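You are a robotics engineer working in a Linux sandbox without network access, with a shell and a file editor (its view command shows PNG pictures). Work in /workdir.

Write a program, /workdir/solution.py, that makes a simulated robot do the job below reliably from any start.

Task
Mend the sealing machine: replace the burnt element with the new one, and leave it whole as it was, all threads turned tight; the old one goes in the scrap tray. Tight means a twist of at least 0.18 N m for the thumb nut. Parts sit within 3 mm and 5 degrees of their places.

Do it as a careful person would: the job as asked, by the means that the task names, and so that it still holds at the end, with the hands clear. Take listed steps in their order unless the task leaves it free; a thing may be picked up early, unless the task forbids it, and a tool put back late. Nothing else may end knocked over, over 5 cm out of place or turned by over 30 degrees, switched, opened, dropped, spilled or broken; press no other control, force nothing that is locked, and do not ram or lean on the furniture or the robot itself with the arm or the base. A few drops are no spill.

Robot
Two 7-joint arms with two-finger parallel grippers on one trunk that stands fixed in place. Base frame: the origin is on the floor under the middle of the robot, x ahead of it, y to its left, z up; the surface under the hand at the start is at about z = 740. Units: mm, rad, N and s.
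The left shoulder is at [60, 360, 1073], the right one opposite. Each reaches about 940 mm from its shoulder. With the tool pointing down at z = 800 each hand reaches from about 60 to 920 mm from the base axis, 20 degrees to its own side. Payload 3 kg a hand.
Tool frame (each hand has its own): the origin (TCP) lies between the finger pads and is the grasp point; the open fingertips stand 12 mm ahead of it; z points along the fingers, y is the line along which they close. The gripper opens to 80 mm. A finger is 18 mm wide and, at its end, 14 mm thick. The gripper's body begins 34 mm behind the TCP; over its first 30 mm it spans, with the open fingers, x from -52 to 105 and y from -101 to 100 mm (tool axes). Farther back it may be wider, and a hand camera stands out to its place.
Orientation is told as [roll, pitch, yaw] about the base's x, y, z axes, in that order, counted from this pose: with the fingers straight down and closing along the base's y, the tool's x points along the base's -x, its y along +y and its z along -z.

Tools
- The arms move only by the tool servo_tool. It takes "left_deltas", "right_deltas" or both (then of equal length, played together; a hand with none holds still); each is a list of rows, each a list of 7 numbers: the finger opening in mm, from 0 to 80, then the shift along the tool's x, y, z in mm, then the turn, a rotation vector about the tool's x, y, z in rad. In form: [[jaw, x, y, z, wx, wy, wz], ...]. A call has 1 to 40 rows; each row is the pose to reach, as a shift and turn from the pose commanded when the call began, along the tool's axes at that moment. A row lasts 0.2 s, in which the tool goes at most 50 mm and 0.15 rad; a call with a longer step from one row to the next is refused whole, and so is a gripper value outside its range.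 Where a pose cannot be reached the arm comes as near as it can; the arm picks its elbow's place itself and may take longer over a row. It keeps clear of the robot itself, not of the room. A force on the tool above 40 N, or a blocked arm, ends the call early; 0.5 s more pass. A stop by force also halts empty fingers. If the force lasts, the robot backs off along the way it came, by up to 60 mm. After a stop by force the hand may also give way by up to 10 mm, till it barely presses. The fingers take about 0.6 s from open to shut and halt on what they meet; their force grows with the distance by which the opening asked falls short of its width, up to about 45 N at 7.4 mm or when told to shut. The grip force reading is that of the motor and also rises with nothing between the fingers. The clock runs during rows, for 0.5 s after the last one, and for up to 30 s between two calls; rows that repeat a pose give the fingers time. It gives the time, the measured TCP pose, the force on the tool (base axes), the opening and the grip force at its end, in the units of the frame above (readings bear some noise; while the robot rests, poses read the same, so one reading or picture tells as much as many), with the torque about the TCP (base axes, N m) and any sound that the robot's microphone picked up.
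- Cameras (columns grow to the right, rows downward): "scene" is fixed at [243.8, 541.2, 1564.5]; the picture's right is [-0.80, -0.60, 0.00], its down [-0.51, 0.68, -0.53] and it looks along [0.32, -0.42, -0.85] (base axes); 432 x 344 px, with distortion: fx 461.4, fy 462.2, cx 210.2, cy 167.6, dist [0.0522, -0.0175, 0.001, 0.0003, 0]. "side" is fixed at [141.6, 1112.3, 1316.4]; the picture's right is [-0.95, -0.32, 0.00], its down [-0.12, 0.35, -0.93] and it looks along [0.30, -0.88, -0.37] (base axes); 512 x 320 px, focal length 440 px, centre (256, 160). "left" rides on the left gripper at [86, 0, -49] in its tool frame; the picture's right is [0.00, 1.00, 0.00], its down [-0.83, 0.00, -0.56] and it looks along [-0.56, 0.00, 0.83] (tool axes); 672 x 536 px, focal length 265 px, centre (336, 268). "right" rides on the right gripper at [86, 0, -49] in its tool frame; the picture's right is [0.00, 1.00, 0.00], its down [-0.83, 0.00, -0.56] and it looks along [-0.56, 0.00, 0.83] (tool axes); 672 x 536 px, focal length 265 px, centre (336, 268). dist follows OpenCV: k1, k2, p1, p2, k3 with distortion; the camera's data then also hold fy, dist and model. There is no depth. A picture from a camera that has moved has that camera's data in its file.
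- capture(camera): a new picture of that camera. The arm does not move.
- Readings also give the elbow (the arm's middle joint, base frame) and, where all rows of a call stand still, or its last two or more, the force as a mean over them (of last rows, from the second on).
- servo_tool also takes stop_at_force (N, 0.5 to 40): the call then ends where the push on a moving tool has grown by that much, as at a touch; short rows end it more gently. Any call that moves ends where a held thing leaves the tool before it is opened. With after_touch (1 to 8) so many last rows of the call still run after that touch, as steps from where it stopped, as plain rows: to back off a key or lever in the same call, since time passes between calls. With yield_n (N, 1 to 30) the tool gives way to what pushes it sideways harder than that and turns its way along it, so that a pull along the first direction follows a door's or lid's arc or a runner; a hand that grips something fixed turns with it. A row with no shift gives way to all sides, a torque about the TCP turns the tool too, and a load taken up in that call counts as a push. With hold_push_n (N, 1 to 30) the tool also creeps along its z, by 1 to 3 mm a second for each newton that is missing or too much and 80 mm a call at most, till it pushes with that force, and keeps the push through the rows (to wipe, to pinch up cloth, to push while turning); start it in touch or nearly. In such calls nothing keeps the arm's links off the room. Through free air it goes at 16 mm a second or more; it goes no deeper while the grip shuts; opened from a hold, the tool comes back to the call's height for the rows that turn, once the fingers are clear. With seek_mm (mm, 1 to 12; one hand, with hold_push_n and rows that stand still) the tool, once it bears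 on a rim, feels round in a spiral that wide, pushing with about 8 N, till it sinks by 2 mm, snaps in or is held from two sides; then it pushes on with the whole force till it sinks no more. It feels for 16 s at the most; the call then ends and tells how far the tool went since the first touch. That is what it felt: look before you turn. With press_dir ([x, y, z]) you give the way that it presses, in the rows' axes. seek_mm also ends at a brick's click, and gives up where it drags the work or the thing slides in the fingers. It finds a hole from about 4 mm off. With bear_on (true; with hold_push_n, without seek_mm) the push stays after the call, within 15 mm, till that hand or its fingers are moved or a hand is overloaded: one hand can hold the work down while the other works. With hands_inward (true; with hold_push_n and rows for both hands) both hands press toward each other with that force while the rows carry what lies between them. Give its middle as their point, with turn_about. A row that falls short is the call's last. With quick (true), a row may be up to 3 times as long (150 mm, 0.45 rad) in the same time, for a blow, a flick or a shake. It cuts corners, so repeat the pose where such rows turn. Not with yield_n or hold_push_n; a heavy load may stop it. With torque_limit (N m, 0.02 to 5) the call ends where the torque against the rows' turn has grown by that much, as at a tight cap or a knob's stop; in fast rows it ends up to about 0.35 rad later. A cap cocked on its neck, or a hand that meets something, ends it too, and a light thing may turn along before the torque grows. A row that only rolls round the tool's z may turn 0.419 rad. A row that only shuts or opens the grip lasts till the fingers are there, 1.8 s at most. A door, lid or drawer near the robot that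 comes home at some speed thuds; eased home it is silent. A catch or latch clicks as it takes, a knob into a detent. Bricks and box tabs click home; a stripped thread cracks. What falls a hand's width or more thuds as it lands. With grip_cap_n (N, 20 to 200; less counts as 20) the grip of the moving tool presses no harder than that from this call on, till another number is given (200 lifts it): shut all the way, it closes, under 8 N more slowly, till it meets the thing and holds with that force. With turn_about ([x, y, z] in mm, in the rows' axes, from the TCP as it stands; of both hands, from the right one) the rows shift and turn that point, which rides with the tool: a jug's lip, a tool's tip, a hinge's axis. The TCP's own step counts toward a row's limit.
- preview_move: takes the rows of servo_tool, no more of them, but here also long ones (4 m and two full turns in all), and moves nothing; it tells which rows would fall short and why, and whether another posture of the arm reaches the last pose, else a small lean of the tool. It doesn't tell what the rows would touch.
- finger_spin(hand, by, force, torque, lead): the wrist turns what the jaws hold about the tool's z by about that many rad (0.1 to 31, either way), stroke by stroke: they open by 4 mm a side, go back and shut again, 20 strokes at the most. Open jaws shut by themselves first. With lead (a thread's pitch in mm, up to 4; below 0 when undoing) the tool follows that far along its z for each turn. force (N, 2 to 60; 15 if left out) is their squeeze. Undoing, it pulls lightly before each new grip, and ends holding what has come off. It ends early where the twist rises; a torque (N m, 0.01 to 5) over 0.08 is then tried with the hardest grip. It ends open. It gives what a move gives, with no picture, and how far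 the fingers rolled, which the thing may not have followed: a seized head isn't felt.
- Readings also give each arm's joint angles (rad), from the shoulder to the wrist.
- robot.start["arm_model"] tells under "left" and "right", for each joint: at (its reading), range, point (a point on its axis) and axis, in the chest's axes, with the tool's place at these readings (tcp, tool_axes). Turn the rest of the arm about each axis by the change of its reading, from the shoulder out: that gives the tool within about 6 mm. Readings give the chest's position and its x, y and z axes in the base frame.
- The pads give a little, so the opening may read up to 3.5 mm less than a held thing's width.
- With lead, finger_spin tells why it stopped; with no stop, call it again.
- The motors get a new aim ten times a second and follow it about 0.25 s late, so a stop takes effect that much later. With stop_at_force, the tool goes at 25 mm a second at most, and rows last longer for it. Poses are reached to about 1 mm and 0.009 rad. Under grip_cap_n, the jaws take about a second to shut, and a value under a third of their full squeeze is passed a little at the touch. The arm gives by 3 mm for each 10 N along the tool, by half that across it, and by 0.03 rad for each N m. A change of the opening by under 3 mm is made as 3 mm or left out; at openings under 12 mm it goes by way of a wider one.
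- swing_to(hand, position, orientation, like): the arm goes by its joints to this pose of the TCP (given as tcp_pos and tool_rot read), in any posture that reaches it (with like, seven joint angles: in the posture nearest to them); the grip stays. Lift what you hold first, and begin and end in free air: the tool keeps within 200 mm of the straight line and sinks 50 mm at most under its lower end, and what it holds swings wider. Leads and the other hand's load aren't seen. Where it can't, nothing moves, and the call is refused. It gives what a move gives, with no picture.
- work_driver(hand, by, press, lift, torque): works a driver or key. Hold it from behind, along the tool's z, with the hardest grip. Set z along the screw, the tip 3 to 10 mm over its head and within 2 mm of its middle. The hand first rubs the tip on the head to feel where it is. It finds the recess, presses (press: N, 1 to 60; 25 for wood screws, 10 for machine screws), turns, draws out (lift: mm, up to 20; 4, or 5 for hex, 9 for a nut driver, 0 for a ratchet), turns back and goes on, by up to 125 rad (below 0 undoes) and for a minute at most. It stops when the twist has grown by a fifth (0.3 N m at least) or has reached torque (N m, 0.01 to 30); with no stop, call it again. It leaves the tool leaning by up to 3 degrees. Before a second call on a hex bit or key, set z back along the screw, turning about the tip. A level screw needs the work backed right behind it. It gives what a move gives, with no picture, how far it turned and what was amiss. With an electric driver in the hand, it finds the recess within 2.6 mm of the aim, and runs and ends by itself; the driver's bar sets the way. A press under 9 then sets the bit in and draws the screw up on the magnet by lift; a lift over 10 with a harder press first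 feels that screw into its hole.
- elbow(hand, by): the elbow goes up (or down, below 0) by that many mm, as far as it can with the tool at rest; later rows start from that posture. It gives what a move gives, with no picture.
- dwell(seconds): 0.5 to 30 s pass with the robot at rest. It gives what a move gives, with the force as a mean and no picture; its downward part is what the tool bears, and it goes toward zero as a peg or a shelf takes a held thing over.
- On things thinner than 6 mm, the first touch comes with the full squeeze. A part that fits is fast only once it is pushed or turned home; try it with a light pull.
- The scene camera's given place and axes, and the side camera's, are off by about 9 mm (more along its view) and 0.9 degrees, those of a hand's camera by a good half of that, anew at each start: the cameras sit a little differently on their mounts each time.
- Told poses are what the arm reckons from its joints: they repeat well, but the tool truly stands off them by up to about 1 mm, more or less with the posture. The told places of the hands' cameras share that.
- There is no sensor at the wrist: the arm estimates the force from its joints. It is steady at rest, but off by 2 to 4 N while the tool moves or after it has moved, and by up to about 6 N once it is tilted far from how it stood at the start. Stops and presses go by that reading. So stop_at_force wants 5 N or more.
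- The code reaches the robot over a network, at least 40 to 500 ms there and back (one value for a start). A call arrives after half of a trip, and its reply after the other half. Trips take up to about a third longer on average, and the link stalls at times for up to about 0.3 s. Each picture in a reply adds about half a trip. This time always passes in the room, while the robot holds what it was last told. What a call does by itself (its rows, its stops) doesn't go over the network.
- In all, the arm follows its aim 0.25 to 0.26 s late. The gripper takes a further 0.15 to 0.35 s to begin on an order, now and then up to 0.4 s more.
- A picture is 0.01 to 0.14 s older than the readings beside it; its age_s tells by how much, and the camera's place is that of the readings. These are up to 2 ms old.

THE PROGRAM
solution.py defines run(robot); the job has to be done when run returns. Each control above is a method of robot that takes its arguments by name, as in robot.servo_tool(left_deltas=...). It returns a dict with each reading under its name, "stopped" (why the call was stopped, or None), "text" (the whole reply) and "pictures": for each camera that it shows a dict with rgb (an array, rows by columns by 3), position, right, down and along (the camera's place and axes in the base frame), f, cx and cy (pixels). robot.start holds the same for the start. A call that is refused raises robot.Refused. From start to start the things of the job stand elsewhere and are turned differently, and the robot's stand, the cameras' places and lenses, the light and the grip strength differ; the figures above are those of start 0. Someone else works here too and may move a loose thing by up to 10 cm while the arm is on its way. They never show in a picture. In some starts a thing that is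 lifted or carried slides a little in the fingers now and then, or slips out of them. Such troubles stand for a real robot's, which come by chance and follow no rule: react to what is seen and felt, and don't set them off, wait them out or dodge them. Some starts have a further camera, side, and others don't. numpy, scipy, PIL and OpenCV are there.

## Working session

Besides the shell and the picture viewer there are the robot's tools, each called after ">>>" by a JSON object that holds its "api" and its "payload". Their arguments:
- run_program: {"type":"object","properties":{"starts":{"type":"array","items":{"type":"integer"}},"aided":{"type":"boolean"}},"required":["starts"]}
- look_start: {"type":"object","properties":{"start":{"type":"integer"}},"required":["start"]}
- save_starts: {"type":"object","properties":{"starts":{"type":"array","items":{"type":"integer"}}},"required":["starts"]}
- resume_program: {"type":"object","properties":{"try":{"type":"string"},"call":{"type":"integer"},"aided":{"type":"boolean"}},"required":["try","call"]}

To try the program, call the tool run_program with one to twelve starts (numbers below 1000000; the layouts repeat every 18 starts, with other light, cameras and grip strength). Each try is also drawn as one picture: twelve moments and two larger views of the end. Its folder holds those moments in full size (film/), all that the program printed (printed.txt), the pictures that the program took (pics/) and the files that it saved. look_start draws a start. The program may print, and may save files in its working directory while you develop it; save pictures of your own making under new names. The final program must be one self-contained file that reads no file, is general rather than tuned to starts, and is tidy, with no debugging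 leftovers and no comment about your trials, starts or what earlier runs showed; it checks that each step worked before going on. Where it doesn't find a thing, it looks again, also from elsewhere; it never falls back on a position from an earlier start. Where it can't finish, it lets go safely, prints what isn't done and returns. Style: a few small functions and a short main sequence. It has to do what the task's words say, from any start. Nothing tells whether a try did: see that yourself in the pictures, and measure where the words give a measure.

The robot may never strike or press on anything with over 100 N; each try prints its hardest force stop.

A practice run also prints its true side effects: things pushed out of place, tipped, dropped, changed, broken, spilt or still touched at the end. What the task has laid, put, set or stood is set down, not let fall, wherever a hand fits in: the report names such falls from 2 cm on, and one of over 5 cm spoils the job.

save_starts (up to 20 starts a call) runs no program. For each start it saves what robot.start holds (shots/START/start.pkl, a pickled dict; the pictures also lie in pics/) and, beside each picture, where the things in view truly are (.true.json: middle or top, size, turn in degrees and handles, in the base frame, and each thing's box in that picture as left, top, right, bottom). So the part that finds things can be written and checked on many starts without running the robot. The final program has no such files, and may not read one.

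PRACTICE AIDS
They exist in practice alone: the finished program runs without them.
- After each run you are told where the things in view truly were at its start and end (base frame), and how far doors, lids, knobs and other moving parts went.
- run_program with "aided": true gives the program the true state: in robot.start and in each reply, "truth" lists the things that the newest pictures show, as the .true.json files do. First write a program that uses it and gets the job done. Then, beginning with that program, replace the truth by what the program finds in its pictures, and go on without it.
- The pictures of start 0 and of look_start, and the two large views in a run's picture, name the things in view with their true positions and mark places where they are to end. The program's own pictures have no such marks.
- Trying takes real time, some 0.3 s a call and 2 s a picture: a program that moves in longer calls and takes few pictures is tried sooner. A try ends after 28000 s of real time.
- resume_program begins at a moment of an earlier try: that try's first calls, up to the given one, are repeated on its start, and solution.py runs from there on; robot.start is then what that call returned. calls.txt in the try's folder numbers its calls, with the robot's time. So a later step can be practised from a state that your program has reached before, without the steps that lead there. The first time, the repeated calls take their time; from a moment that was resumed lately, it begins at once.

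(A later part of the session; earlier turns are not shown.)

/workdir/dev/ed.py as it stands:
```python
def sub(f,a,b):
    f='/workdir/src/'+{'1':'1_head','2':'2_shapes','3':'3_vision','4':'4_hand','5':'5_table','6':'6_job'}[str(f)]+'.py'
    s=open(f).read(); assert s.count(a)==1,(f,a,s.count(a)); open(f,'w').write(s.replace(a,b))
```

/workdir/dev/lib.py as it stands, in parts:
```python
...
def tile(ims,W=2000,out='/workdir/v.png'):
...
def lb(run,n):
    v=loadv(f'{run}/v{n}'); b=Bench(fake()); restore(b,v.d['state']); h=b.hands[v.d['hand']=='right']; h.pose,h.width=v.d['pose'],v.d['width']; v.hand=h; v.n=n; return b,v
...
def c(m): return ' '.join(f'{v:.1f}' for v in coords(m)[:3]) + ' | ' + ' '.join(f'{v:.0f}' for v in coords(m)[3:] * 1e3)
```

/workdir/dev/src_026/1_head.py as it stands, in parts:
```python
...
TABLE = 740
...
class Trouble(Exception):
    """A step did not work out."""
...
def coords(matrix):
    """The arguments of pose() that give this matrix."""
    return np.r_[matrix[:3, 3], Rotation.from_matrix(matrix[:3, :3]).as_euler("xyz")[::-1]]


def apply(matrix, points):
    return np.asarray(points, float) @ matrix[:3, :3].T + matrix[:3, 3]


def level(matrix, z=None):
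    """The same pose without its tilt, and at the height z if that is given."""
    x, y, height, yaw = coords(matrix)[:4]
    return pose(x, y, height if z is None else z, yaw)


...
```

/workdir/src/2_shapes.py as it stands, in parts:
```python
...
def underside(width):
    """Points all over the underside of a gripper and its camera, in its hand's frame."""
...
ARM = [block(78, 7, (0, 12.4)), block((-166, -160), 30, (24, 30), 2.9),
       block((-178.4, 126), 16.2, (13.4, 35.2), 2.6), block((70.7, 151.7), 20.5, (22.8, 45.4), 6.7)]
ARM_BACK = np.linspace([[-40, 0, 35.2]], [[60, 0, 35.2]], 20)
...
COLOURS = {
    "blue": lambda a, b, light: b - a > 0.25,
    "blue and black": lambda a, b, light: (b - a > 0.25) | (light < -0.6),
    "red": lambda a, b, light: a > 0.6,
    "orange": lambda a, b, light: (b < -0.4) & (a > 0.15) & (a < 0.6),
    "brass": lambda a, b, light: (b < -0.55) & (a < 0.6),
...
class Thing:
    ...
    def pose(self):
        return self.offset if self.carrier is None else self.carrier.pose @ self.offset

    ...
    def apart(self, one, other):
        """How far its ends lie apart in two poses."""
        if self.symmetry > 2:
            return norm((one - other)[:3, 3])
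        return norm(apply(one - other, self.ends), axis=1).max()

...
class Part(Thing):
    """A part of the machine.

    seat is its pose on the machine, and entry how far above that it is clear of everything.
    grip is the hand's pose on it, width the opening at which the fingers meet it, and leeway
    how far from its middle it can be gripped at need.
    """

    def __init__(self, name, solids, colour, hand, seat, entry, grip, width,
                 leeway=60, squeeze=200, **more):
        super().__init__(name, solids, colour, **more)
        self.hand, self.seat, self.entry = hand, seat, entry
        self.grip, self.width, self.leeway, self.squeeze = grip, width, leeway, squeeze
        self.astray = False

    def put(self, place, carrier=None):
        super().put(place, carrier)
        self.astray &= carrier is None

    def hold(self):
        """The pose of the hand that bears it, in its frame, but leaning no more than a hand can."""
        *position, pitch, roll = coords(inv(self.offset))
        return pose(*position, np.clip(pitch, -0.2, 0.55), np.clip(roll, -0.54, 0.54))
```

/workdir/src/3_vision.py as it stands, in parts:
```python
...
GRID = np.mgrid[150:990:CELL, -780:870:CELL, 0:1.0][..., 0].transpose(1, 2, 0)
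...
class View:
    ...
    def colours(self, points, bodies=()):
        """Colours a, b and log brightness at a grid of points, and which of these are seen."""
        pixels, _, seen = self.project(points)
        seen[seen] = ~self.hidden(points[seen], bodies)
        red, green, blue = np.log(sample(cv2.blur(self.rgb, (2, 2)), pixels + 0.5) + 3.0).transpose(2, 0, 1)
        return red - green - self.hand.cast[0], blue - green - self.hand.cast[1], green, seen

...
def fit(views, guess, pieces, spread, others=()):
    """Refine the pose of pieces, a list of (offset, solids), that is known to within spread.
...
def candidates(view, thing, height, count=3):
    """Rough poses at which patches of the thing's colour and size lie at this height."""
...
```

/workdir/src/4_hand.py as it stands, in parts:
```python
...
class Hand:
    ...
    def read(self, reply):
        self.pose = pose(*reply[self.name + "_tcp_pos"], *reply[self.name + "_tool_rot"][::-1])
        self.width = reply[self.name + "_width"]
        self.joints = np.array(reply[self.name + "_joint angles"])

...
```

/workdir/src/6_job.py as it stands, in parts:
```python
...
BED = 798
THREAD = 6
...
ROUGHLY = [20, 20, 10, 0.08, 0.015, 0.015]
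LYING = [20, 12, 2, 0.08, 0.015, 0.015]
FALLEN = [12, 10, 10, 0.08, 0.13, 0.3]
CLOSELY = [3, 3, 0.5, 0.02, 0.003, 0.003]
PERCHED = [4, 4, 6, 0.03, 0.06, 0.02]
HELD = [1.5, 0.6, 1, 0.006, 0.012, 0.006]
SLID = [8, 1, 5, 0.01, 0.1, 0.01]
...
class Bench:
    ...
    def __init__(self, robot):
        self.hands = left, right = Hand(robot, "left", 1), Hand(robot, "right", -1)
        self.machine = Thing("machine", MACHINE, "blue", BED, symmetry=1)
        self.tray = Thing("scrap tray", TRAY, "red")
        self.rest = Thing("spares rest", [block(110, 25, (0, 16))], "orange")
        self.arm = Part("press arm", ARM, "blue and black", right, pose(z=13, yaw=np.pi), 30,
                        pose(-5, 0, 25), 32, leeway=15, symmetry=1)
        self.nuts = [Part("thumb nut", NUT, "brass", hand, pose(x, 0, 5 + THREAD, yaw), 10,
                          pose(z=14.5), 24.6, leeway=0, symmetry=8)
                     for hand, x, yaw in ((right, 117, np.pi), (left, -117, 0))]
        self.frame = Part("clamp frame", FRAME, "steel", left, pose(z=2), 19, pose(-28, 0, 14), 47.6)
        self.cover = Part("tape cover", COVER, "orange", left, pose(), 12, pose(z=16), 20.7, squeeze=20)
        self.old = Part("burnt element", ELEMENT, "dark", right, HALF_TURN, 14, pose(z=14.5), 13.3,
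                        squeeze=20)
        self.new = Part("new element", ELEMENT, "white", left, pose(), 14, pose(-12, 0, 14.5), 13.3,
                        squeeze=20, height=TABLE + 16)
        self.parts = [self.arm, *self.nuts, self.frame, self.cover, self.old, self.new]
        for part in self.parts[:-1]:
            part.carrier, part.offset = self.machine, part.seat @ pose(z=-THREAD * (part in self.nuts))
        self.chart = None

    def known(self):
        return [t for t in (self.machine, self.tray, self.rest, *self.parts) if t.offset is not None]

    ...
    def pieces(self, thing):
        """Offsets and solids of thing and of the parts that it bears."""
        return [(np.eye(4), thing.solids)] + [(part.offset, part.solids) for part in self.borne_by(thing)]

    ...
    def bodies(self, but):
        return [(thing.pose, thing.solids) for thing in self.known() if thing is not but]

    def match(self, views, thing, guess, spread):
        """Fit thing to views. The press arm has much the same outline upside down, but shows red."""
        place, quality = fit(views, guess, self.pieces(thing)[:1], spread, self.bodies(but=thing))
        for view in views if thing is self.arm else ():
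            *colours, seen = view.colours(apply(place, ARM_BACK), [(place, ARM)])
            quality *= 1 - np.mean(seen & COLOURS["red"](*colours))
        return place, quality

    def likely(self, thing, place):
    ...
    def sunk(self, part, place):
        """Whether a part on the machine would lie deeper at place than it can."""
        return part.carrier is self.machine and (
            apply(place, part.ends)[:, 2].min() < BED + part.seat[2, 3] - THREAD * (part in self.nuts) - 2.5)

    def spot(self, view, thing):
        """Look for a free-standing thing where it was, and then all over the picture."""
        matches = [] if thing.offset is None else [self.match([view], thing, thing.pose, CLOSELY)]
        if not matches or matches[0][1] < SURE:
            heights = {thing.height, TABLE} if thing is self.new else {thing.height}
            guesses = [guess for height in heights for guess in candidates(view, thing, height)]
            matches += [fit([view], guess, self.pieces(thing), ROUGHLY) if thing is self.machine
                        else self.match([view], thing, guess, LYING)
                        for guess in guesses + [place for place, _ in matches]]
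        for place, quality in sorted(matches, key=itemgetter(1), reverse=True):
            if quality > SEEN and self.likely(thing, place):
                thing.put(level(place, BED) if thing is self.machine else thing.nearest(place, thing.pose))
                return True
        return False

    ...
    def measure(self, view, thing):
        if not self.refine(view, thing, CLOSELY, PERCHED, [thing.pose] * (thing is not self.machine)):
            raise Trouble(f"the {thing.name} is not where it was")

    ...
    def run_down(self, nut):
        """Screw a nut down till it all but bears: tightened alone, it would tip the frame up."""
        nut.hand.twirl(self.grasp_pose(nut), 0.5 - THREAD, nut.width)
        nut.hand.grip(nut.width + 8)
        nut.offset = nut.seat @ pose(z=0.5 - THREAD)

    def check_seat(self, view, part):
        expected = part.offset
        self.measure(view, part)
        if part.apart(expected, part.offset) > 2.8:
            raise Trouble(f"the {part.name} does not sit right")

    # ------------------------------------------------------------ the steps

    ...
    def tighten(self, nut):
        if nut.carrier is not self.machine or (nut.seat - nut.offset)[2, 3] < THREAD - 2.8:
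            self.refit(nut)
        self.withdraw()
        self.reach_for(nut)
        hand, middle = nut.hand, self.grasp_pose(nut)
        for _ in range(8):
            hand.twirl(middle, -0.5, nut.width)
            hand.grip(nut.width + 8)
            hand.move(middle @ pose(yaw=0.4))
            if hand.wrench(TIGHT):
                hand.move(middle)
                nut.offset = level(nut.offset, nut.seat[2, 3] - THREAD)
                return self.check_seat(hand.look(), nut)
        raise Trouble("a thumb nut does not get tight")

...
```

```bash
cd /workdir; cat dev/build.sh dev/patch.py dev/ed.py dev/lib.py dev/xd.py dev/xf.py dev/res.sh; ls runs | tail -20; ls dev
```

```text
cd /workdir; cat src/[1-6]_*.py > solution.py; [ "$1" = clean ] || cat dev/patch.py >> solution.py; python3 -c "import solution" 


# ---- development logging
import pickle, time, traceback
np.set_printoptions(suppress=True, precision=2, linewidth=200)
_S = np.array([1, 1, 1, 1e3, 1e3, 1e3]); _st = dict(n=0, calls=0, t=0, bench=None)
def _log(*a):
    with open('log.txt', 'a') as f: print(*a, file=f)
def _c(m): return ' '.join(f'{v:.1f}' for v in coords(m)[:3]) + ' | ' + ' '.join(f'{v:.0f}' for v in coords(m)[3:] * 1e3)
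class _Robot:
    def __init__(s, r): s.r, s.start, s.Refused = r, r.start, r.Refused
    def servo_tool(s, **k):
        o = s.r.servo_tool(**k); _st['calls'] += 1; _st['t'] = o['time']; h = 'left' if 'left_deltas' in k else 'right'
        x = [l for l in o['text'].split('\n') if not l.startswith(('left', 'right', 'chest', 'time', 'stops so far', 'head pan'))]
        _log(f"  c{_st['calls']} t{o['time']:.0f} {h[0]} n{len(k[h+'_deltas'])}", {a: b for a, b in k.items() if 'deltas' not in a} or '', o[h+'_tcp_pos'], o[h+'_tool_rot'][::-1], 'w', o[h+'_width'], 'F', o[h+'_force'], 'Tz', o[h+'_wrist_torque'][2], 'j3', o[h+'_joint angles'][2], 'ey', round(o[h+'_elbow'][1]), ('X ' + ' '.join(x)[:200]) if ''.join(x) else '')
        return o
    def swing_to(s, **k):
        h = k['hand']
        try: o = s.r.swing_to(**k)
        except s.Refused as e: _log('!! REFUSED swing', k, e); raise
        _st['calls'] += 1
        x = [l for l in o['text'].split('\n') if not l.startswith(('left', 'right', 'chest', 'time', 'stops so far', 'head pan'))]
        _log(f"  c{_st['calls']} t{o['time']:.0f} {h[0]} swing", o[h+'_tcp_pos'], 'j3', o[h+'_joint angles'][2], 'ey', round(o[h+'_elbow'][1]), ('X ' + ' '.join(x)[:200]) if ''.join(x) else ''); return o
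    def finger_spin(s, **k):
        o = s.r.finger_spin(**k); _st['calls'] += 1; h = k['hand']
        x = [l for l in o['text'].split('\n') if not l.startswith(('left', 'right', 'chest', 'time', 'stops so far', 'head pan'))]
        _log(f"  c{_st['calls']} t{o['time']:.0f} {h[0]} spin", o[h+'_tcp_pos'], o[h+'_tool_rot'][2], 'X ' + ' '.join(x)[:200]); return o
    def dwell(s, **k): _st['calls'] += 1; return s.r.dwell(**k)
    def capture(s, **k):
        o = s.r.capture(**k); _st['calls'] += 1; _st['truth'] = o.get('truth'); return o
_look = Hand.look
def look(self):
    v = _look(self); _st['n'] += 1; v.n = _st['n']; b = _st['bench']
    pic = dict(rgb=cv2.imencode('.png', v.rgb)[1], f=v.focal, cx=v.centre[0], cy=v.centre[1], position=v.told[:3, 3], right=v.told[:3, 0], down=v.told[:3, 1], along=v.told[:3, 2])
    pickle.dump(dict(pic=pic, pose=self.pose, width=self.width, mount=self.mount, cast=self.cast, truth=_st['truth'], hand=self.name, state=_state(b)), open(f'v{v.n}.pkl', 'wb'))
    _log(f"LOOK v{v.n} c{_st['calls']} {self.name}", _c(self.pose)); return v
Hand.look = look
def _all(b): return [b.machine, b.tray, b.rest, *b.parts]
def _state(b):
    return dict(things=[(None if t.carrier is None else t.carrier.name, None if t.offset is None else t.offset.tolist()) for t in _all(b)], grip=b.old.grip.tolist(), astray=[p.astray for p in b.parts], front=[h.front.tolist() for h in b.hands],
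                hands=[(h.mount.tolist(), list(map(float, h.cast)), h.bracket.tolist(), float(h.jaw)) for h in b.hands])
_fit = fit
def fit(views, guess, pieces, spread, others=()):
    p, q = _fit(views, guess, pieces, spread, others); view = views[0]
    if spread is FALLEN or (spread is SLID or spread is ASKEW) and q < .6: return p, q
    name = [t.name for t in _all(_st['bench']) if t.solids is pieces[0][1]][-1]
    _log(f"   FIT v{view.n} {name} s{spread[0]:.0f} q{q:.2f} at", _c(p), ' d', _c(inv(guess) @ p)); return p, q
def _traced(name):
    f = getattr(Bench, name)
    def g(self, *a):
        _st['bench'] = self
        _log(f"== {name} {getattr(a[0], 'name', '') if a else ''} c{_st['calls']} t{_st['t']:.0f} cpu{time.process_time():.0f}")
        if name in ('park', 'scrap', 'refit', 'tighten'): pickle.dump(_state(self), open(f"s{_st['calls']}.pkl", 'wb'))
        try: return f(self, *a)
        except Trouble as e: _log('!! TROUBLE', name, e); raise
        finally:
            if a and isinstance(a[0], Part) and a[0].offset is not None: _log('   ->', name, getattr(a[0].carrier, 'name', None), _c(a[0].offset))
    g.__name__ = name; setattr(Bench, name, g)
for _n in 'survey calibrate park scrap refit take tighten retrieve set_down'.split(): _traced(_n)
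_run = run
def run(robot):
    try: _run(_Robot(robot))
    except Exception: _log(traceback.format_exc()); raise
    _log('END', _st['t'], _st['calls'], time.process_time())
def sub(f,a,b):
    f='/workdir/src/'+{'1':'1_head','2':'2_shapes','3':'3_vision','4':'4_hand','5':'5_table','6':'6_job'}[str(f)]+'.py'
    s=open(f).read(); assert s.count(a)==1,(f,a,s.count(a)); open(f,'w').write(s.replace(a,b))
import sys,glob,pickle,types
for f in sorted(glob.glob('/workdir/src/[1-6]_*.py')): exec(compile(open(f).read(),f,'exec'))
np.set_printoptions(suppress=True,precision=2,linewidth=170)
S=np.array([1,1,1,1e3,1e3,1e3])
def loadv(f,mount=np.eye(4),w=80,cast=(0,0)):
    d=pickle.load(open('/workdir/runs/'+f+'.pkl','rb'))
    P=d['pose'] if 'pose' in d else np.block([[d['R']@np.diag([-1,1,-1]),d['p'][:,None]],[0,0,0,1]])
    h=types.SimpleNamespace(pose=P,width=d.get('width',w),mount=d.get('mount',mount),cast=np.array(d.get('cast',cast),float))
    if d['pic']['rgb'].ndim<3: d['pic']['rgb']=cv2.imdecode(d['pic']['rgb'],1)
    v=View(d['pic'],h); v.truth=d.get('truth'); v.d=d; return v
def draw(v,bodies,others=(),z=2,crop=True):
    pts=v.project(v.outline(bodies,others)[0])[0]; im=v.rgb[...,::-1]
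    lo,hi=(np.maximum(pts.min(0)-12,0).astype(int),np.minimum(pts.max(0)+12,[672,536]).astype(int)) if crop else (np.array([0,0]),np.array([672,536]))
    im=cv2.resize(im[lo[1]:hi[1],lo[0]:hi[0]],None,fx=z,fy=z,interpolation=cv2.INTER_CUBIC)
    for q in (pts-lo+.5)*z-.5: cv2.circle(im,(int(q[0]*16),int(q[1]*16)),14,(0,255,0),-1,cv2.LINE_AA,4)
    return im[::-1,::-1]
def tile(ims,W=2000,out='/workdir/v.png'):
    rows=[];cur=[];w=0
    for im in ims:
        if w+im.shape[1]>W and cur: rows.append(cur); cur=[]; w=0
        cur.append(im); w+=im.shape[1]
    rows.append(cur); W=max(sum(i.shape[1] for i in r) for r in rows); o_=[]
    for r in rows:
        h=max(i.shape[0] for i in r); o=np.zeros((h,W,3),np.uint8); x=0
        for i in r: o[:i.shape[0],x:x+i.shape[1]]=i; x+=i.shape[1]
        o_.append(o)
    cv2.imwrite(out,np.vstack(o_))
def tr(v,name): return [t for t in v.truth if t['name']==name and 'centre' in t]
WHOLE=[(pose(),MACHINE),(pose(),COVER),(pose(z=2),FRAME),(pose(117,0,5),NUT),(pose(-117,0,5),NUT),(pose(z=13,yaw=np.pi),ARM)]
def fake():
    d={}
    for h in ('left','right'): d.update({h+'_tcp_pos':[400,0,1000],h+'_tool_rot':[0,0,0],h+'_width':80,h+'_wrist_torque':[0,0,0],h+'_joint angles':[0]*7})
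    d['pictures']={h:dict(position=[0,0,0],right=[1,0,0],down=[0,1,0],along=[0,0,1]) for h in ('left','right')}
    return types.SimpleNamespace(start=d)
def allof(b): return [b.machine,b.tray,b.rest,*b.parts]
def restore(b,st):
    who={'left':b.hands[0],'right':b.hands[1],'machine':b.machine,None:None}
    for t,(c,o) in zip(allof(b),st['things']): t.carrier=who[c]; t.offset=None if o is None else np.array(o)
    b.old.grip=np.array(st['grip'])
    for h,(m,c,br,j) in zip(b.hands,st['hands']): h.mount,h.cast,h.bracket,h.jaw=np.array(m),np.array(c),np.array(br),j
def lb(run,n):
    v=loadv(f'{run}/v{n}'); b=Bench(fake()); restore(b,v.d['state']); h=b.hands[v.d['hand']=='right']; h.pose,h.width=v.d['pose'],v.d['width']; v.hand=h; v.n=n; return b,v
def show(b,v,things,z=1,crop=False):
    return draw(v,[(t.pose,t.solids) for t in things],[(t.pose,t.solids) for t in b.known() if t not in things],z=z,crop=crop)
def c(m): return ' '.join(f'{v:.1f}' for v in coords(m)[:3]) + ' | ' + ' '.join(f'{v:.0f}' for v in coords(m)[3:] * 1e3)

# practice only: let go of a carried part now and then, to exercise the recovery
_rng=[None]; _arm={}; _done=set()
_lift=Bench.lift
def lift(self,part,offset):
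    if _rng[0] is None: _rng[0]=np.random.default_rng(int(self.machine.pose[0,3]*1000)%100000)
    key=(id(part),part.carrier is None); _arm.clear()
    if key not in _done and not part.astray and _rng[0].random()<CHANCE.get(part.name,.3): _arm.update(part=part,rows=int(_rng[0].integers(6,32)))
    _done.add(key); return _lift(self,part,offset)
Bench.lift=lift
_play=Hand.play
def play(self,steps,jaws=None,**o):
    p=_arm.get('part')
    if p is None or p.carrier is not self or jaws is not None: return _play(self,steps,jaws,**o)
    n=_arm['rows']
    if n>=len(steps): _arm['rows']-=len(steps); return _play(self,steps,jaws,**o)
    _arm.clear(); steps=list(steps)[:n+3]
    _play(self,steps,[self.jaw]*n+[self.width+8]*(len(steps)-n),**o); self.grip(self.width); self.rise(25); self.grip(0)
    _log('## DROPPED',p.name,_c(self.pose)); raise Trouble('dropped '+p.name)
Hand.play=play
_sf=Bench.spot_fallen
def spot_fallen(self,views,part):
    t0=time.process_time(); r=_sf(self,views,part)
    ts=[t for t in (_st['truth'] or []) if t['name']==part.name and 'centre' in t]
    _log('## FALLEN',r,part.name,f'v{views[0].n}',_c(part.pose@pose(*(part.low+part.high)/2)),'true',[(t['centre'],t['yaw'],t['tilt']) for t in ts],f'{time.process_time()-t0:.0f}s'); return r
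Bench.spot_fallen=spot_fallen
_sf=Bench.spot_fallen
def spot_fallen(self,views,part):
    t0=time.process_time(); r=_sf(self,views,part)
    ts=[t for t in (_st['truth'] or []) if t['name']==part.name and 'centre' in t]
    _log('## FALLEN',r,part.name,f'v{views[0].n}',_c(part.pose@pose(*(part.low+part.high)/2)),'true',[(t['centre'],t['yaw'],t['tilt']) for t in ts],f'{time.process_time()-t0:.0f}s'); return r
Bench.spot_fallen=spot_fallen
# usage: res.sh statefile skip count [extra.py]
cd /workdir; cat src/[1-6]_*.py dev/patch.py > solution.py; python3 -c "print('STATE =',repr(open('$1','rb').read())); print('SKIP, COUNT = $2, $3')" >> solution.py; cat dev/xr.py $4 >> solution.py; python3 -c "import solution"
024_start17
024_start27
025_start14
026_start19
026_start20
026_start21
026_start24
026_start26
026_start33
027_start20
028_start10
029_start10
030_start10
031_start10
032_start22
032_start23
032_start25
032_start28
032_start29
032_start30
P1.pkl
P2.pkl
P3.pkl
base.py
build.sh
cal011.pkl
dr.py
e1.py
e2.py
e3.py
e4.py
e5.py
e6.py
e7.py
e8.py
eb.py
ed.py
exp.sh
fit1.py
fit2.py
fit3.py
fit4.py
g1.py
ih.py
ik.py
lg.py
lib.py
meas.py
mont.py
patch.py
raw.py
res.sh
sl.py
src_022
src_026
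t1.py
t2.py
t3.py
t4.py
t5.py
t6.py
t7.py
t8.py
tb.py
util.py
x1.py
x2.py
xd.py
xf.py
xr.py
```

```bash
cd /workdir; cp -r src dev/src_032; grep -n "FIT.*machine" runs/032_start23/log.txt | awk '{print $1,$3,$5,$6,$8,$9,$10,$12}' | tail -48; grep -n "FALLEN" runs/032_start22/log.txt | head
```

```text
427: v53 s3 q0.91 425.3 114.9 798.1 -1702
428: v53 s3 q0.81 425.3 114.9 798.1 -1702
494: v61 s3 q0.88 425.4 113.6 798.2 -1701
495: v61 s3 q0.87 425.4 113.6 798.2 -1701
588: v74 s3 q0.87 425.3 113.9 798.2 -1701
589: v74 s3 q0.86 425.3 113.9 798.2 -1701
635: v80 s3 q0.80 425.4 113.8 798.0 -1701
636: v80 s3 q0.80 425.4 113.8 798.0 -1701
648: v82 s3 q0.90 425.6 113.9 798.2 -1701
649: v82 s3 q0.90 425.6 113.9 798.2 -1701
698: v88 s3 q0.90 425.2 113.9 798.1 -1702
699: v88 s3 q0.93 425.2 113.9 798.1 -1702
711: v90 s3 q0.88 425.4 113.7 798.1 -1701
712: v90 s3 q0.85 425.4 113.7 798.1 -1701
868: v111 s3 q0.88 425.1 113.7 798.2 -1701
869: v111 s3 q0.87 425.1 113.7 798.2 -1701
970: v124 s3 q0.90 425.4 113.9 798.1 -1702
971: v124 s3 q0.91 425.3 113.9 798.1 -1702
1010: v130 s3 q0.83 425.3 114.7 798.1 -1701
1011: v130 s3 q0.84 425.3 114.6 798.2 -1701
1023: v132 s3 q0.88 425.4 113.6 798.3 -1702
1024: v132 s3 q0.86 425.4 113.6 798.2 -1702
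1077: v138 s3 q0.80 424.6 111.0 798.0 -1699
1078: v138 s3 q0.81 424.6 111.0 798.0 -1699
1091: v140 s3 q0.82 424.7 111.8 798.0 -1698
1092: v140 s3 q0.82 424.7 111.8 798.0 -1698
1096: v141 s3 q0.76 424.8 111.9 798.2 -1699
1097: v141 s3 q0.75 424.8 111.9 798.2 -1699
1154: v146 s3 q0.83 424.8 112.3 797.9 -1694
1155: v146 s3 q0.83 424.8 112.3 797.9 -1694
1168: v148 s3 q0.75 424.6 111.6 798.1 -1694
1169: v148 s3 q0.75 424.6 111.6 798.1 -1694
1173: v149 s3 q0.81 424.8 112.5 798.1 -1693
1174: v149 s3 q0.82 424.8 112.5 798.1 -1693
1231: v154 s3 q0.90 424.1 115.4 798.1 -1687
1232: v154 s3 q0.91 424.1 115.4 798.1 -1687
1244: v156 s3 q0.62 423.7 116.8 798.1 -1687
1245: v156 s3 q0.63 423.7 116.8 798.1 -1687
1300: v162 s3 q0.62 424.1 117.0 798.2 -1685
1301: v162 s3 q0.63 424.1 117.0 798.2 -1685
1313: v163 s3 q0.60 424.3 116.3 798.1 -1685
1314: v163 s3 q0.60 424.3 116.3 798.1 -1685
1353: v167 s3 q0.87 424.5 115.5 798.2 -1684
1354: v167 s3 q0.87 424.5 115.5 798.2 -1684
1387: v172 s3 q0.87 424.2 117.3 798.2 -1684
1388: v172 s3 q0.87 424.2 117.3 798.2 -1684
1443: v178 s3 q0.98 424.2 117.9 798.0 -1684
1444: v178 s3 q0.96 424.2 118.0 798.0 -1684
415:## FALLEN True burnt element v51 553.4 -249.2 756.0 | 1655 -149 -196 true [([546.0, -251.0, 775.0], -90.0, 4)] 15s
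448:## FALLEN False burnt element v55 553.4 -249.2 756.0 | 1655 -149 -196 true [([562.0, -244.0, 769.0], -100.0, 0)] 8s
494:## FALLEN False burnt element v63 553.4 -249.2 756.0 | 1655 -149 -196 true [([562.0, -244.0, 769.0], -100.0, 0)] 9s
540:## FALLEN False burnt element v71 553.4 -249.2 756.0 | 1655 -149 -196 true [([562.0, -244.0, 769.0], -100.0, 0)] 9s
586:## FALLEN False burnt element v79 553.4 -249.2 756.0 | 1655 -149 -196 true [([562.0, -244.0, 769.0], -100.0, 0)] 10s
632:## FALLEN False burnt element v87 553.4 -249.2 756.0 | 1655 -149 -196 true [([562.0, -244.0, 769.0], -100.0, 0)] 7s
678:## FALLEN False burnt element v95 553.4 -249.2 756.0 | 1655 -149 -196 true [([562.0, -244.0, 769.0], -100.0, 0)] 9s
724:## FALLEN False burnt element v103 553.4 -249.2 756.0 | 1655 -149 -196 true [([562.0, -244.0, 769.0], -100.0, 0)] 12s
763:## FALLEN False burnt element v110 688.3 -363.1 744.4 | 129 -1 -0 true [([562.0, -244.0, 769.0], -100.0, 0)] 31s
```

```bash
cd /workdir; cat > dev/t9.py <<'E'
exec(open('/workdir/dev/lib.py').read())
import re
run=sys.argv[1]
ns=sorted({int(m) for m in re.findall(r'FIT v(\d+) machine s3',open(f'/workdir/runs/{run}/log.txt').read())})
FINELY=[0.4,1.5,0.5,0.01,0.003,0.003]
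for n in ns:
    if n<int(sys.argv[2]): continue
    b,v=lb(run,n); m=b.machine
    t=[t for t in v.truth if 'machine' in t['name'] and 'centre' in t]
    p0,q0=fit([v],m.pose,b.pieces(m)[:1],CLOSELY,b.bodies(m))
    p1,q1=fit([v],m.pose,b.pieces(m),CLOSELY,[(x.pose,x.solids) for x in b.known() if x is not m and x.carrier is not m])
    p2,q2=fit([v],level(p1,BED),b.pieces(m)[:1],FINELY,b.bodies(m))
    f=lambda p,q: f"{p[0,3]:.1f} {p[1,3]:.1f} {coords(p)[3]*1e3:.0f} q{q:.2f}"
    print(n,v.d['hand'][0],len(b.pieces(m)),f(p0,q0),'|',f(p1,q1),'|',f(p2,q2),[x['centre'][:2] for x in t])
E
python3 dev/t9.py 032_start23 120
```

```text
124 l 3 425.4 113.9 -1702 q0.90 | 425.4 113.9 -1702 q0.87 | 425.3 113.9 -1702 q0.91 [[416.0, 95.0]]
130 l 4 425.2 113.7 -1701 q0.81 | 425.0 114.2 -1700 q0.76 | 425.3 114.2 -1701 q0.74 [[416.0, 95.0]]
132 l 4 425.4 113.6 -1702 q0.88 | 425.4 113.9 -1702 q0.74 | 425.4 113.7 -1702 q0.86 [[416.0, 95.0]]
138 l 5 424.6 111.0 -1699 q0.80 | 425.4 114.9 -1700 q0.71 | 425.1 114.7 -1699 q0.88 [[416.0, 96.0]]
140 l 5 424.7 111.8 -1698 q0.81 | 425.4 114.8 -1700 q0.60 | 425.1 114.6 -1698 q0.86 [[416.0, 96.0]]
141 l 5 425.1 114.6 -1699 q0.82 | 425.5 114.8 -1701 q0.63 | 425.2 114.7 -1699 q0.80 [[416.0, 96.0]]
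146 l 5 424.8 112.3 -1694 q0.83 | 425.6 115.1 -1692 q0.82 | 425.1 115.2 -1694 q0.84 [[416.0, 96.0]]
148 l 5 424.6 111.6 -1694 q0.75 | 425.4 114.7 -1692 q0.69 | 424.9 114.8 -1694 q0.86 [[416.0, 96.0]]
149 l 5 424.8 112.5 -1693 q0.81 | 425.6 115.1 -1691 q0.67 | 425.1 115.1 -1694 q0.83 [[416.0, 96.0]]
154 l 5 424.1 115.4 -1687 q0.89 | 425.2 115.0 -1690 q0.63 | 424.1 115.3 -1687 q0.90 [[415.0, 97.0]]
156 r 5 423.7 116.8 -1687 q0.63 | 424.6 116.7 -1692 q0.57 | 423.8 116.8 -1688 q0.62 [[415.0, 97.0]]
162 r 6 424.1 117.0 -1685 q0.62 | 424.2 117.0 -1685 q0.61 | 424.1 117.0 -1685 q0.62 [[415.0, 97.0]]
163 r 6 424.3 116.3 -1685 q0.60 | 424.4 116.3 -1685 q0.56 | 424.3 116.3 -1685 q0.59 [[415.0, 97.0]]
167 l 6 424.5 115.5 -1684 q0.87 | 424.7 115.6 -1683 q0.70 | 424.5 115.5 -1684 q0.88 [[415.0, 96.0]]
172 r 6 424.2 117.3 -1684 q0.88 | 425.5 117.9 -1680 q0.48 | 424.3 118.0 -1684 q0.36 [[415.0, 96.0]]
178 r 7 424.2 117.9 -1684 q0.98 | 424.7 117.3 -1690 q0.27 | 424.2 117.4 -1684 q0.96 [[415.0, 96.0]]
```

```bash
cd /workdir; nproc; cat > dev/t9.py <<'E'
import os; os.environ['OMP_NUM_THREADS']='1'; os.environ['OPENBLAS_NUM_THREADS']='1'
exec(open('/workdir/dev/lib.py').read())
import re
from multiprocessing import Pool
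cv2.setNumThreads(1)
def one(a):
    run,n=a
    b,v=lb(run,n); m=b.machine
    t=[t for t in (v.truth or []) if 'machine' in t['name'] and 'centre' in t]
    if not t: return None
    out=[]
    ex=lambda p: (inv(level(p))@np.r_[t[0]['centre'],1])[:2]
    p0,q0=fit([v],m.pose,b.pieces(m)[:1],CLOSELY,b.bodies(m)); out.append([*ex(p0),q0])
    p1,q1=fit([v],m.pose,b.pieces(m),CLOSELY); out.append([*ex(p1),q1])
    for sx in (.4,.8):
        p2,q2=fit([v],level(p1,BED),b.pieces(m)[:1],[sx,1.5,0.5,0.01,0.003,0.003],b.bodies(m)); out.append([*ex(p2),q2])
    return run,n,v.d['hand'][0],len(b.pieces(m)),np.array(out)
jobs=[]
for d in sorted(glob.glob('/workdir/runs/026_*')+glob.glob('/workdir/runs/032_*')):
    run=d.split('/')[-1]
    jobs+=[(run,n) for n in sorted({int(m) for m in re.findall(r'FIT v(\d+) machine s3',open(d+'/log.txt').read())}) if n>12]
with Pool() as P: R=[r for r in P.map(one,jobs) if r]
pickle.dump(R,open('/workdir/dev/R9.pkl','wb'))
A=np.array([r[4] for r in R]); med=np.median(A[:,:,:2],axis=(0,1)); print(len(A),med)
E_=A[:,:,:2]-med
print('rms',np.sqrt((E_**2).mean(0)).T); print('n>1.6',(abs(E_)>1.6).sum(0).T); print('q pct',np.percentile(A[:,:,2],[1,5,25,50],axis=0))
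for r,e,a in zip(R,E_,A):
    if abs(e[:,0]).max()>1.8 or a[2:,2].min()<.45: print(r[:4],e[:,0],a[:,2])
E
time python3 dev/t9.py
```

```text
2
198 [19.74 -5.95]
rms [[0.89 0.73 0.73 0.7 ]
 [0.66 0.72 0.67 0.67]]
n>1.6 [[13  5  5  5]
 [ 0  3  0  0]]
q pct [[0.51 0.44 0.38 0.51]
 [0.56 0.54 0.53 0.55]
 [0.74 0.61 0.64 0.7 ]
 [0.84 0.69 0.83 0.84]]
('026_start20', 108, 'r', 6) [1.9  1.6  1.81 1.89] [0.84 0.59 0.85 0.86]
('026_start20', 116, 'r', 6) [1.97 1.4  1.4  1.42] [0.79 0.57 0.7  0.7 ]
('026_start20', 124, 'r', 6) [1.93 1.54 1.56 1.72] [0.91 0.57 0.87 0.79]
('026_start20', 129, 'r', 7) [2.22 1.39 1.42 1.46] [0.93 0.6  0.92 0.92]
('026_start21', 70, 'l', 2) [-0.79 -1.79 -1.79 -0.89] [0.69 0.54 0.44 0.7 ]
('026_start21', 102, 'l', 6) [-0.98  0.17  0.14 -0.61] [0.79 0.43 0.22 0.66]
('026_start21', 119, 'r', 6) [-0.21  0.84  0.84 -0.07] [0.83 0.6  0.43 0.82]
('026_start26', 124, 'l', 4) [-0.14  0.86  0.84  0.1 ] [0.67 0.64 0.27 0.63]
('032_start22', 19, 'r', 6) [0.62 0.86 0.89 1.06] [0.38 0.55 0.39 0.39]
('032_start22', 26, 'l', 5) [-2.7   0.95  0.92  0.91] [0.7  0.75 0.71 0.72]
('032_start23', 19, 'r', 6) [1.99 1.99 1.99 1.99] [0.63 0.68 0.63 0.64]
('032_start23', 46, 'l', 3) [ 0.22 -0.18 -0.14  0.19] [0.9  0.78 0.45 0.88]
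('032_start23', 138, 'l', 5) [-3.73  0.23 -0.04 -0.17] [0.8  0.72 0.87 0.88]
('032_start23', 140, 'l', 5) [-3.    0.11 -0.08 -0.12] [0.82 0.6  0.85 0.85]
('032_start23', 141, 'l', 5) [-2.87  0.14 -0.02 -0.07] [0.76 0.63 0.8  0.83]
('032_start23', 146, 'l', 5) [-2.5   0.41  0.46  0.48] [0.83 0.82 0.84 0.83]
('032_start23', 149, 'l', 5) [-2.31  0.32  0.3   0.3 ] [0.81 0.67 0.83 0.84]
('032_start23', 172, 'r', 6) [2.48 2.4  2.49 2.49] [0.87 0.48 0.88 0.87]
('032_start23', 178, 'r', 7) [3.02 2.18 2.16 2.19] [0.98 0.26 0.94 0.93]
real	1m9.500s
user	2m14.821s
sys	0m2.480s
```

```bash
cd /workdir; cat > /tmp/e.py <<'E'
exec(open('/workdir/dev/ed.py').read())
sub(6,'''CLOSELY = [3, 3, 0.5, 0.02, 0.003, 0.003]
''','''CLOSELY = [3, 3, 0.5, 0.02, 0.003, 0.003]
FINELY = [0.8, 1.5, 0.5, 0.01, 0.003, 0.003]
''')
sub(6,'''        return [(thing.pose, thing.solids) for thing in self.known() if thing is not but]

    def match(self, views, thing, guess, spread):
        """Fit thing to views. The press arm has much the same outline upside down, but shows red."""
        place, quality = fit(views, guess, self.pieces(thing)[:1], spread, self.bodies(but=thing))
        for view in views if thing is self.arm else ():
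            *colours, seen = view.colours(apply(place, ARM_BACK), [(place, ARM)])
            quality *= 1 - np.mean(seen & COLOURS["red"](*colours))
        return place, quality
''','''        return [(thing.pose, thing.solids) for thing in self.known() if but not in (thing, thing.carrier)]

    def match(self, views, thing, guess, spread):
        """Fit thing to views. The machine is fitted with its parts first, and then by itself."""
        pieces, others, least = self.pieces(thing), self.bodies(but=thing), 0
        if thing is self.machine:
            guess, least = fit(views, guess, pieces, spread, others)
            others, spread = others + [(guess @ offset, solids) for offset, solids in pieces[1:]], FINELY
        place, quality = fit(views, guess, pieces[:1], spread, others)
        return place, 0 if self.mistaken(views, thing, place) else max(quality, least)

    def mistaken(self, views, thing, place):
        """Whether it is the thing's twin that lies at place, or the press arm shows its red underside."""
        for view in views if thing is self.arm else ():
            *colours, seen = view.colours(apply(place, ARM_BACK), [(place, ARM)])
            if np.mean(seen & COLOURS["red"](*colours)) > 0.4:
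                return True
        return any(solids is thing.solids and norm((place - where)[:3, 3]) < 10
                   for where, solids in self.bodies(but=thing))
''')
sub(6,'''        return part.carrier is self.machine and (
            apply(place, part.ends)[:, 2].min() < BED + part.seat[2, 3] - THREAD * (part in self.nuts) - 2.5)
''','''        return part.carrier is self.machine and place[2, 3] < BED + part.home[2, 3] - 2
''')
sub(6,'''            matches += [fit([view], guess, self.pieces(thing), ROUGHLY) if thing is self.machine
                        else self.match([view], thing, guess, LYING)
''','''            matches += [self.match([view], thing, guess, ROUGHLY if thing is self.machine else LYING)
''')
sub(6,'''        for part in self.parts[:-1]:
            part.carrier, part.offset = self.machine, part.seat @ pose(z=-THREAD * (part in self.nuts))
''','''        for part in self.parts[:-1]:
            part.carrier, part.offset = self.machine, part.home
''')
sub(6,'''pose(x, 0, 5 + THREAD, yaw), 10,
                          pose(z=14.5), 24.6, leeway=0, symmetry=8)''','''pose(x, 0, 5 + THREAD, yaw), 10,
                          pose(z=14.5), 24.6, leeway=0, thread=THREAD, symmetry=8)''')
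sub(2,'''    seat is its pose on the machine, and entry how far above that it is clear of everything.
''','''    seat is the pose in which it is set on the machine, and entry how far above that it is clear
    of everything; home is where it ends, which for a nut is lower by the length of its thread.
''')
sub(2,'''leeway=60, squeeze=200, **more):''','''leeway=60, squeeze=200, thread=0, **more):''')
sub(2,'''        self.hand, self.seat, self.entry = hand, seat, entry
''','''        self.hand, self.seat, self.entry, self.home = hand, seat, entry, pose(z=-thread) @ seat
''')
sub(6,'''        nut.offset = nut.seat @ pose(z=0.5 - THREAD)
''','''        nut.offset = nut.home
''')
sub(6,'''        expected = part.offset
        self.measure(view, part)
        if part.apart(expected, part.offset) > 2.8:
            raise Trouble(f"the {part.name} does not sit right")
''','''        self.measure(view, part)
        if part.apart(part.home, part.offset) > 2.8:
            raise Trouble(f"the {part.name} does not sit right")
        part.offset = part.home
''')
sub(6,'''(nut.seat - nut.offset)[2, 3] < THREAD - 2.8:''','''(nut.offset - nut.home)[2, 3] > 2.8:''')
sub(6,'''                nut.offset = level(nut.offset, nut.seat[2, 3] - THREAD)
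''','''                nut.offset = level(nut.offset, nut.home[2, 3])
''')
E
python3 /tmp/e.py; cat > /tmp/a.py <<'E'
exec(open('/workdir/dev/lib.py').read())
ims=[]
for n in (55,56,57):
    b,v=lb('032_start22',n); p=b.old
    print(n,c(v.hand.pose),[(h,[c(g) for g in candidates(v,p,h,2)]) for h in (TABLE,TABLE+22,TABLE+44,BED+9)])
    ims.append(v.rgb[::-1,::-1,::-1])
    a,bb,light,seen=v.colours(GRID+[0,0,TABLE+24+9])
    contrast=ndimage.white_tophat(light,17)-ndimage.black_tophat(light,17)
    i,j=int((562-150)/3),int((-244+780)/3)
    for k in (-20,-10,0,10,20): 
        q=apply(pose(562,-244,0,np.radians(-100)),[k*3,0,0]); i,j=int((q[0]-150)/3+.5),int((q[1]+780)/3+.5)
        print('   ',np.array([a[i,j],bb[i,j],contrast[i,j]]),seen[i,j],end='')
    print()
tile(ims)
E
python3 /tmp/a.py
```

```text
55 539.7 -233.5 950.4 | -782 1 1 [(740, ['726.0 -519.0 740.0 | 0 0 0', '915.0 -519.0 740.0 | 0 0 0']), (762, ['714.0 -489.0 762.0 | 0 0 0', '789.0 -489.0 762.0 | 0 0 0']), (784, ['795.0 -459.0 784.0 | 0 0 0', '747.0 -459.0 784.0 | 0 0 0']), (807, ['855.0 -426.0 807.0 | 0 0 0', '978.0 -426.0 807.0 | 0 0 0'])]
    [ 0.12 -0.13 -0.21] True    [ 0.11 -0.09  0.03] True    [ 0.15 -0.08 -0.31] True    [ 0.1  -0.13 -0.48] True    [ 0.13 -0.07 -0.5 ] True
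56 534.1 -252.0 950.2 | 223 2 2 [(740, ['642.0 -522.0 740.0 | 0 0 0', '672.0 -522.0 740.0 | 0 0 0']), (762, ['801.0 -498.0 762.0 | 0 0 0', '624.0 -498.0 762.0 | 0 0 0']), (784, ['612.0 -477.0 784.0 | 0 0 0', '768.0 -477.0 784.0 | 0 0 0']), (807, ['615.0 -453.0 807.0 | 0 0 0', '720.0 -453.0 807.0 | 0 0 0'])]
    [ 0.15 -0.08  0.79] True    [ 0.11 -0.15  0.05] True    [ 0.18 -0.03 -0.17] True    [ 0.1  -0.07 -0.2 ] True    [ 0.11 -0.1  -0.28] True
57 547.7 -267.5 949.7 | 1226 4 -7 [(740, ['660.0 333.0 740.0 | 2800 0 0', '630.0 345.0 740.0 | 2800 0 0']), (762, ['642.0 276.0 762.0 | 2800 0 0', '675.0 264.0 762.0 | 2800 0 0']), (784, ['624.0 219.0 784.0 | 2800 0 0', '642.0 273.0 784.0 | 2800 0 0']), (807, ['636.0 201.0 807.0 | 2800 0 0', '606.0 159.0 807.0 | 2800 0 0'])]
    [ 0.16 -0.09  1.4 ] True    [ 0.1  -0.09  0.1 ] True    [ 0.09 -0.08 -0.08] True    [ 0.13 -0.08  0.35] True    [ 0.12 -0.12 -0.24] True
```

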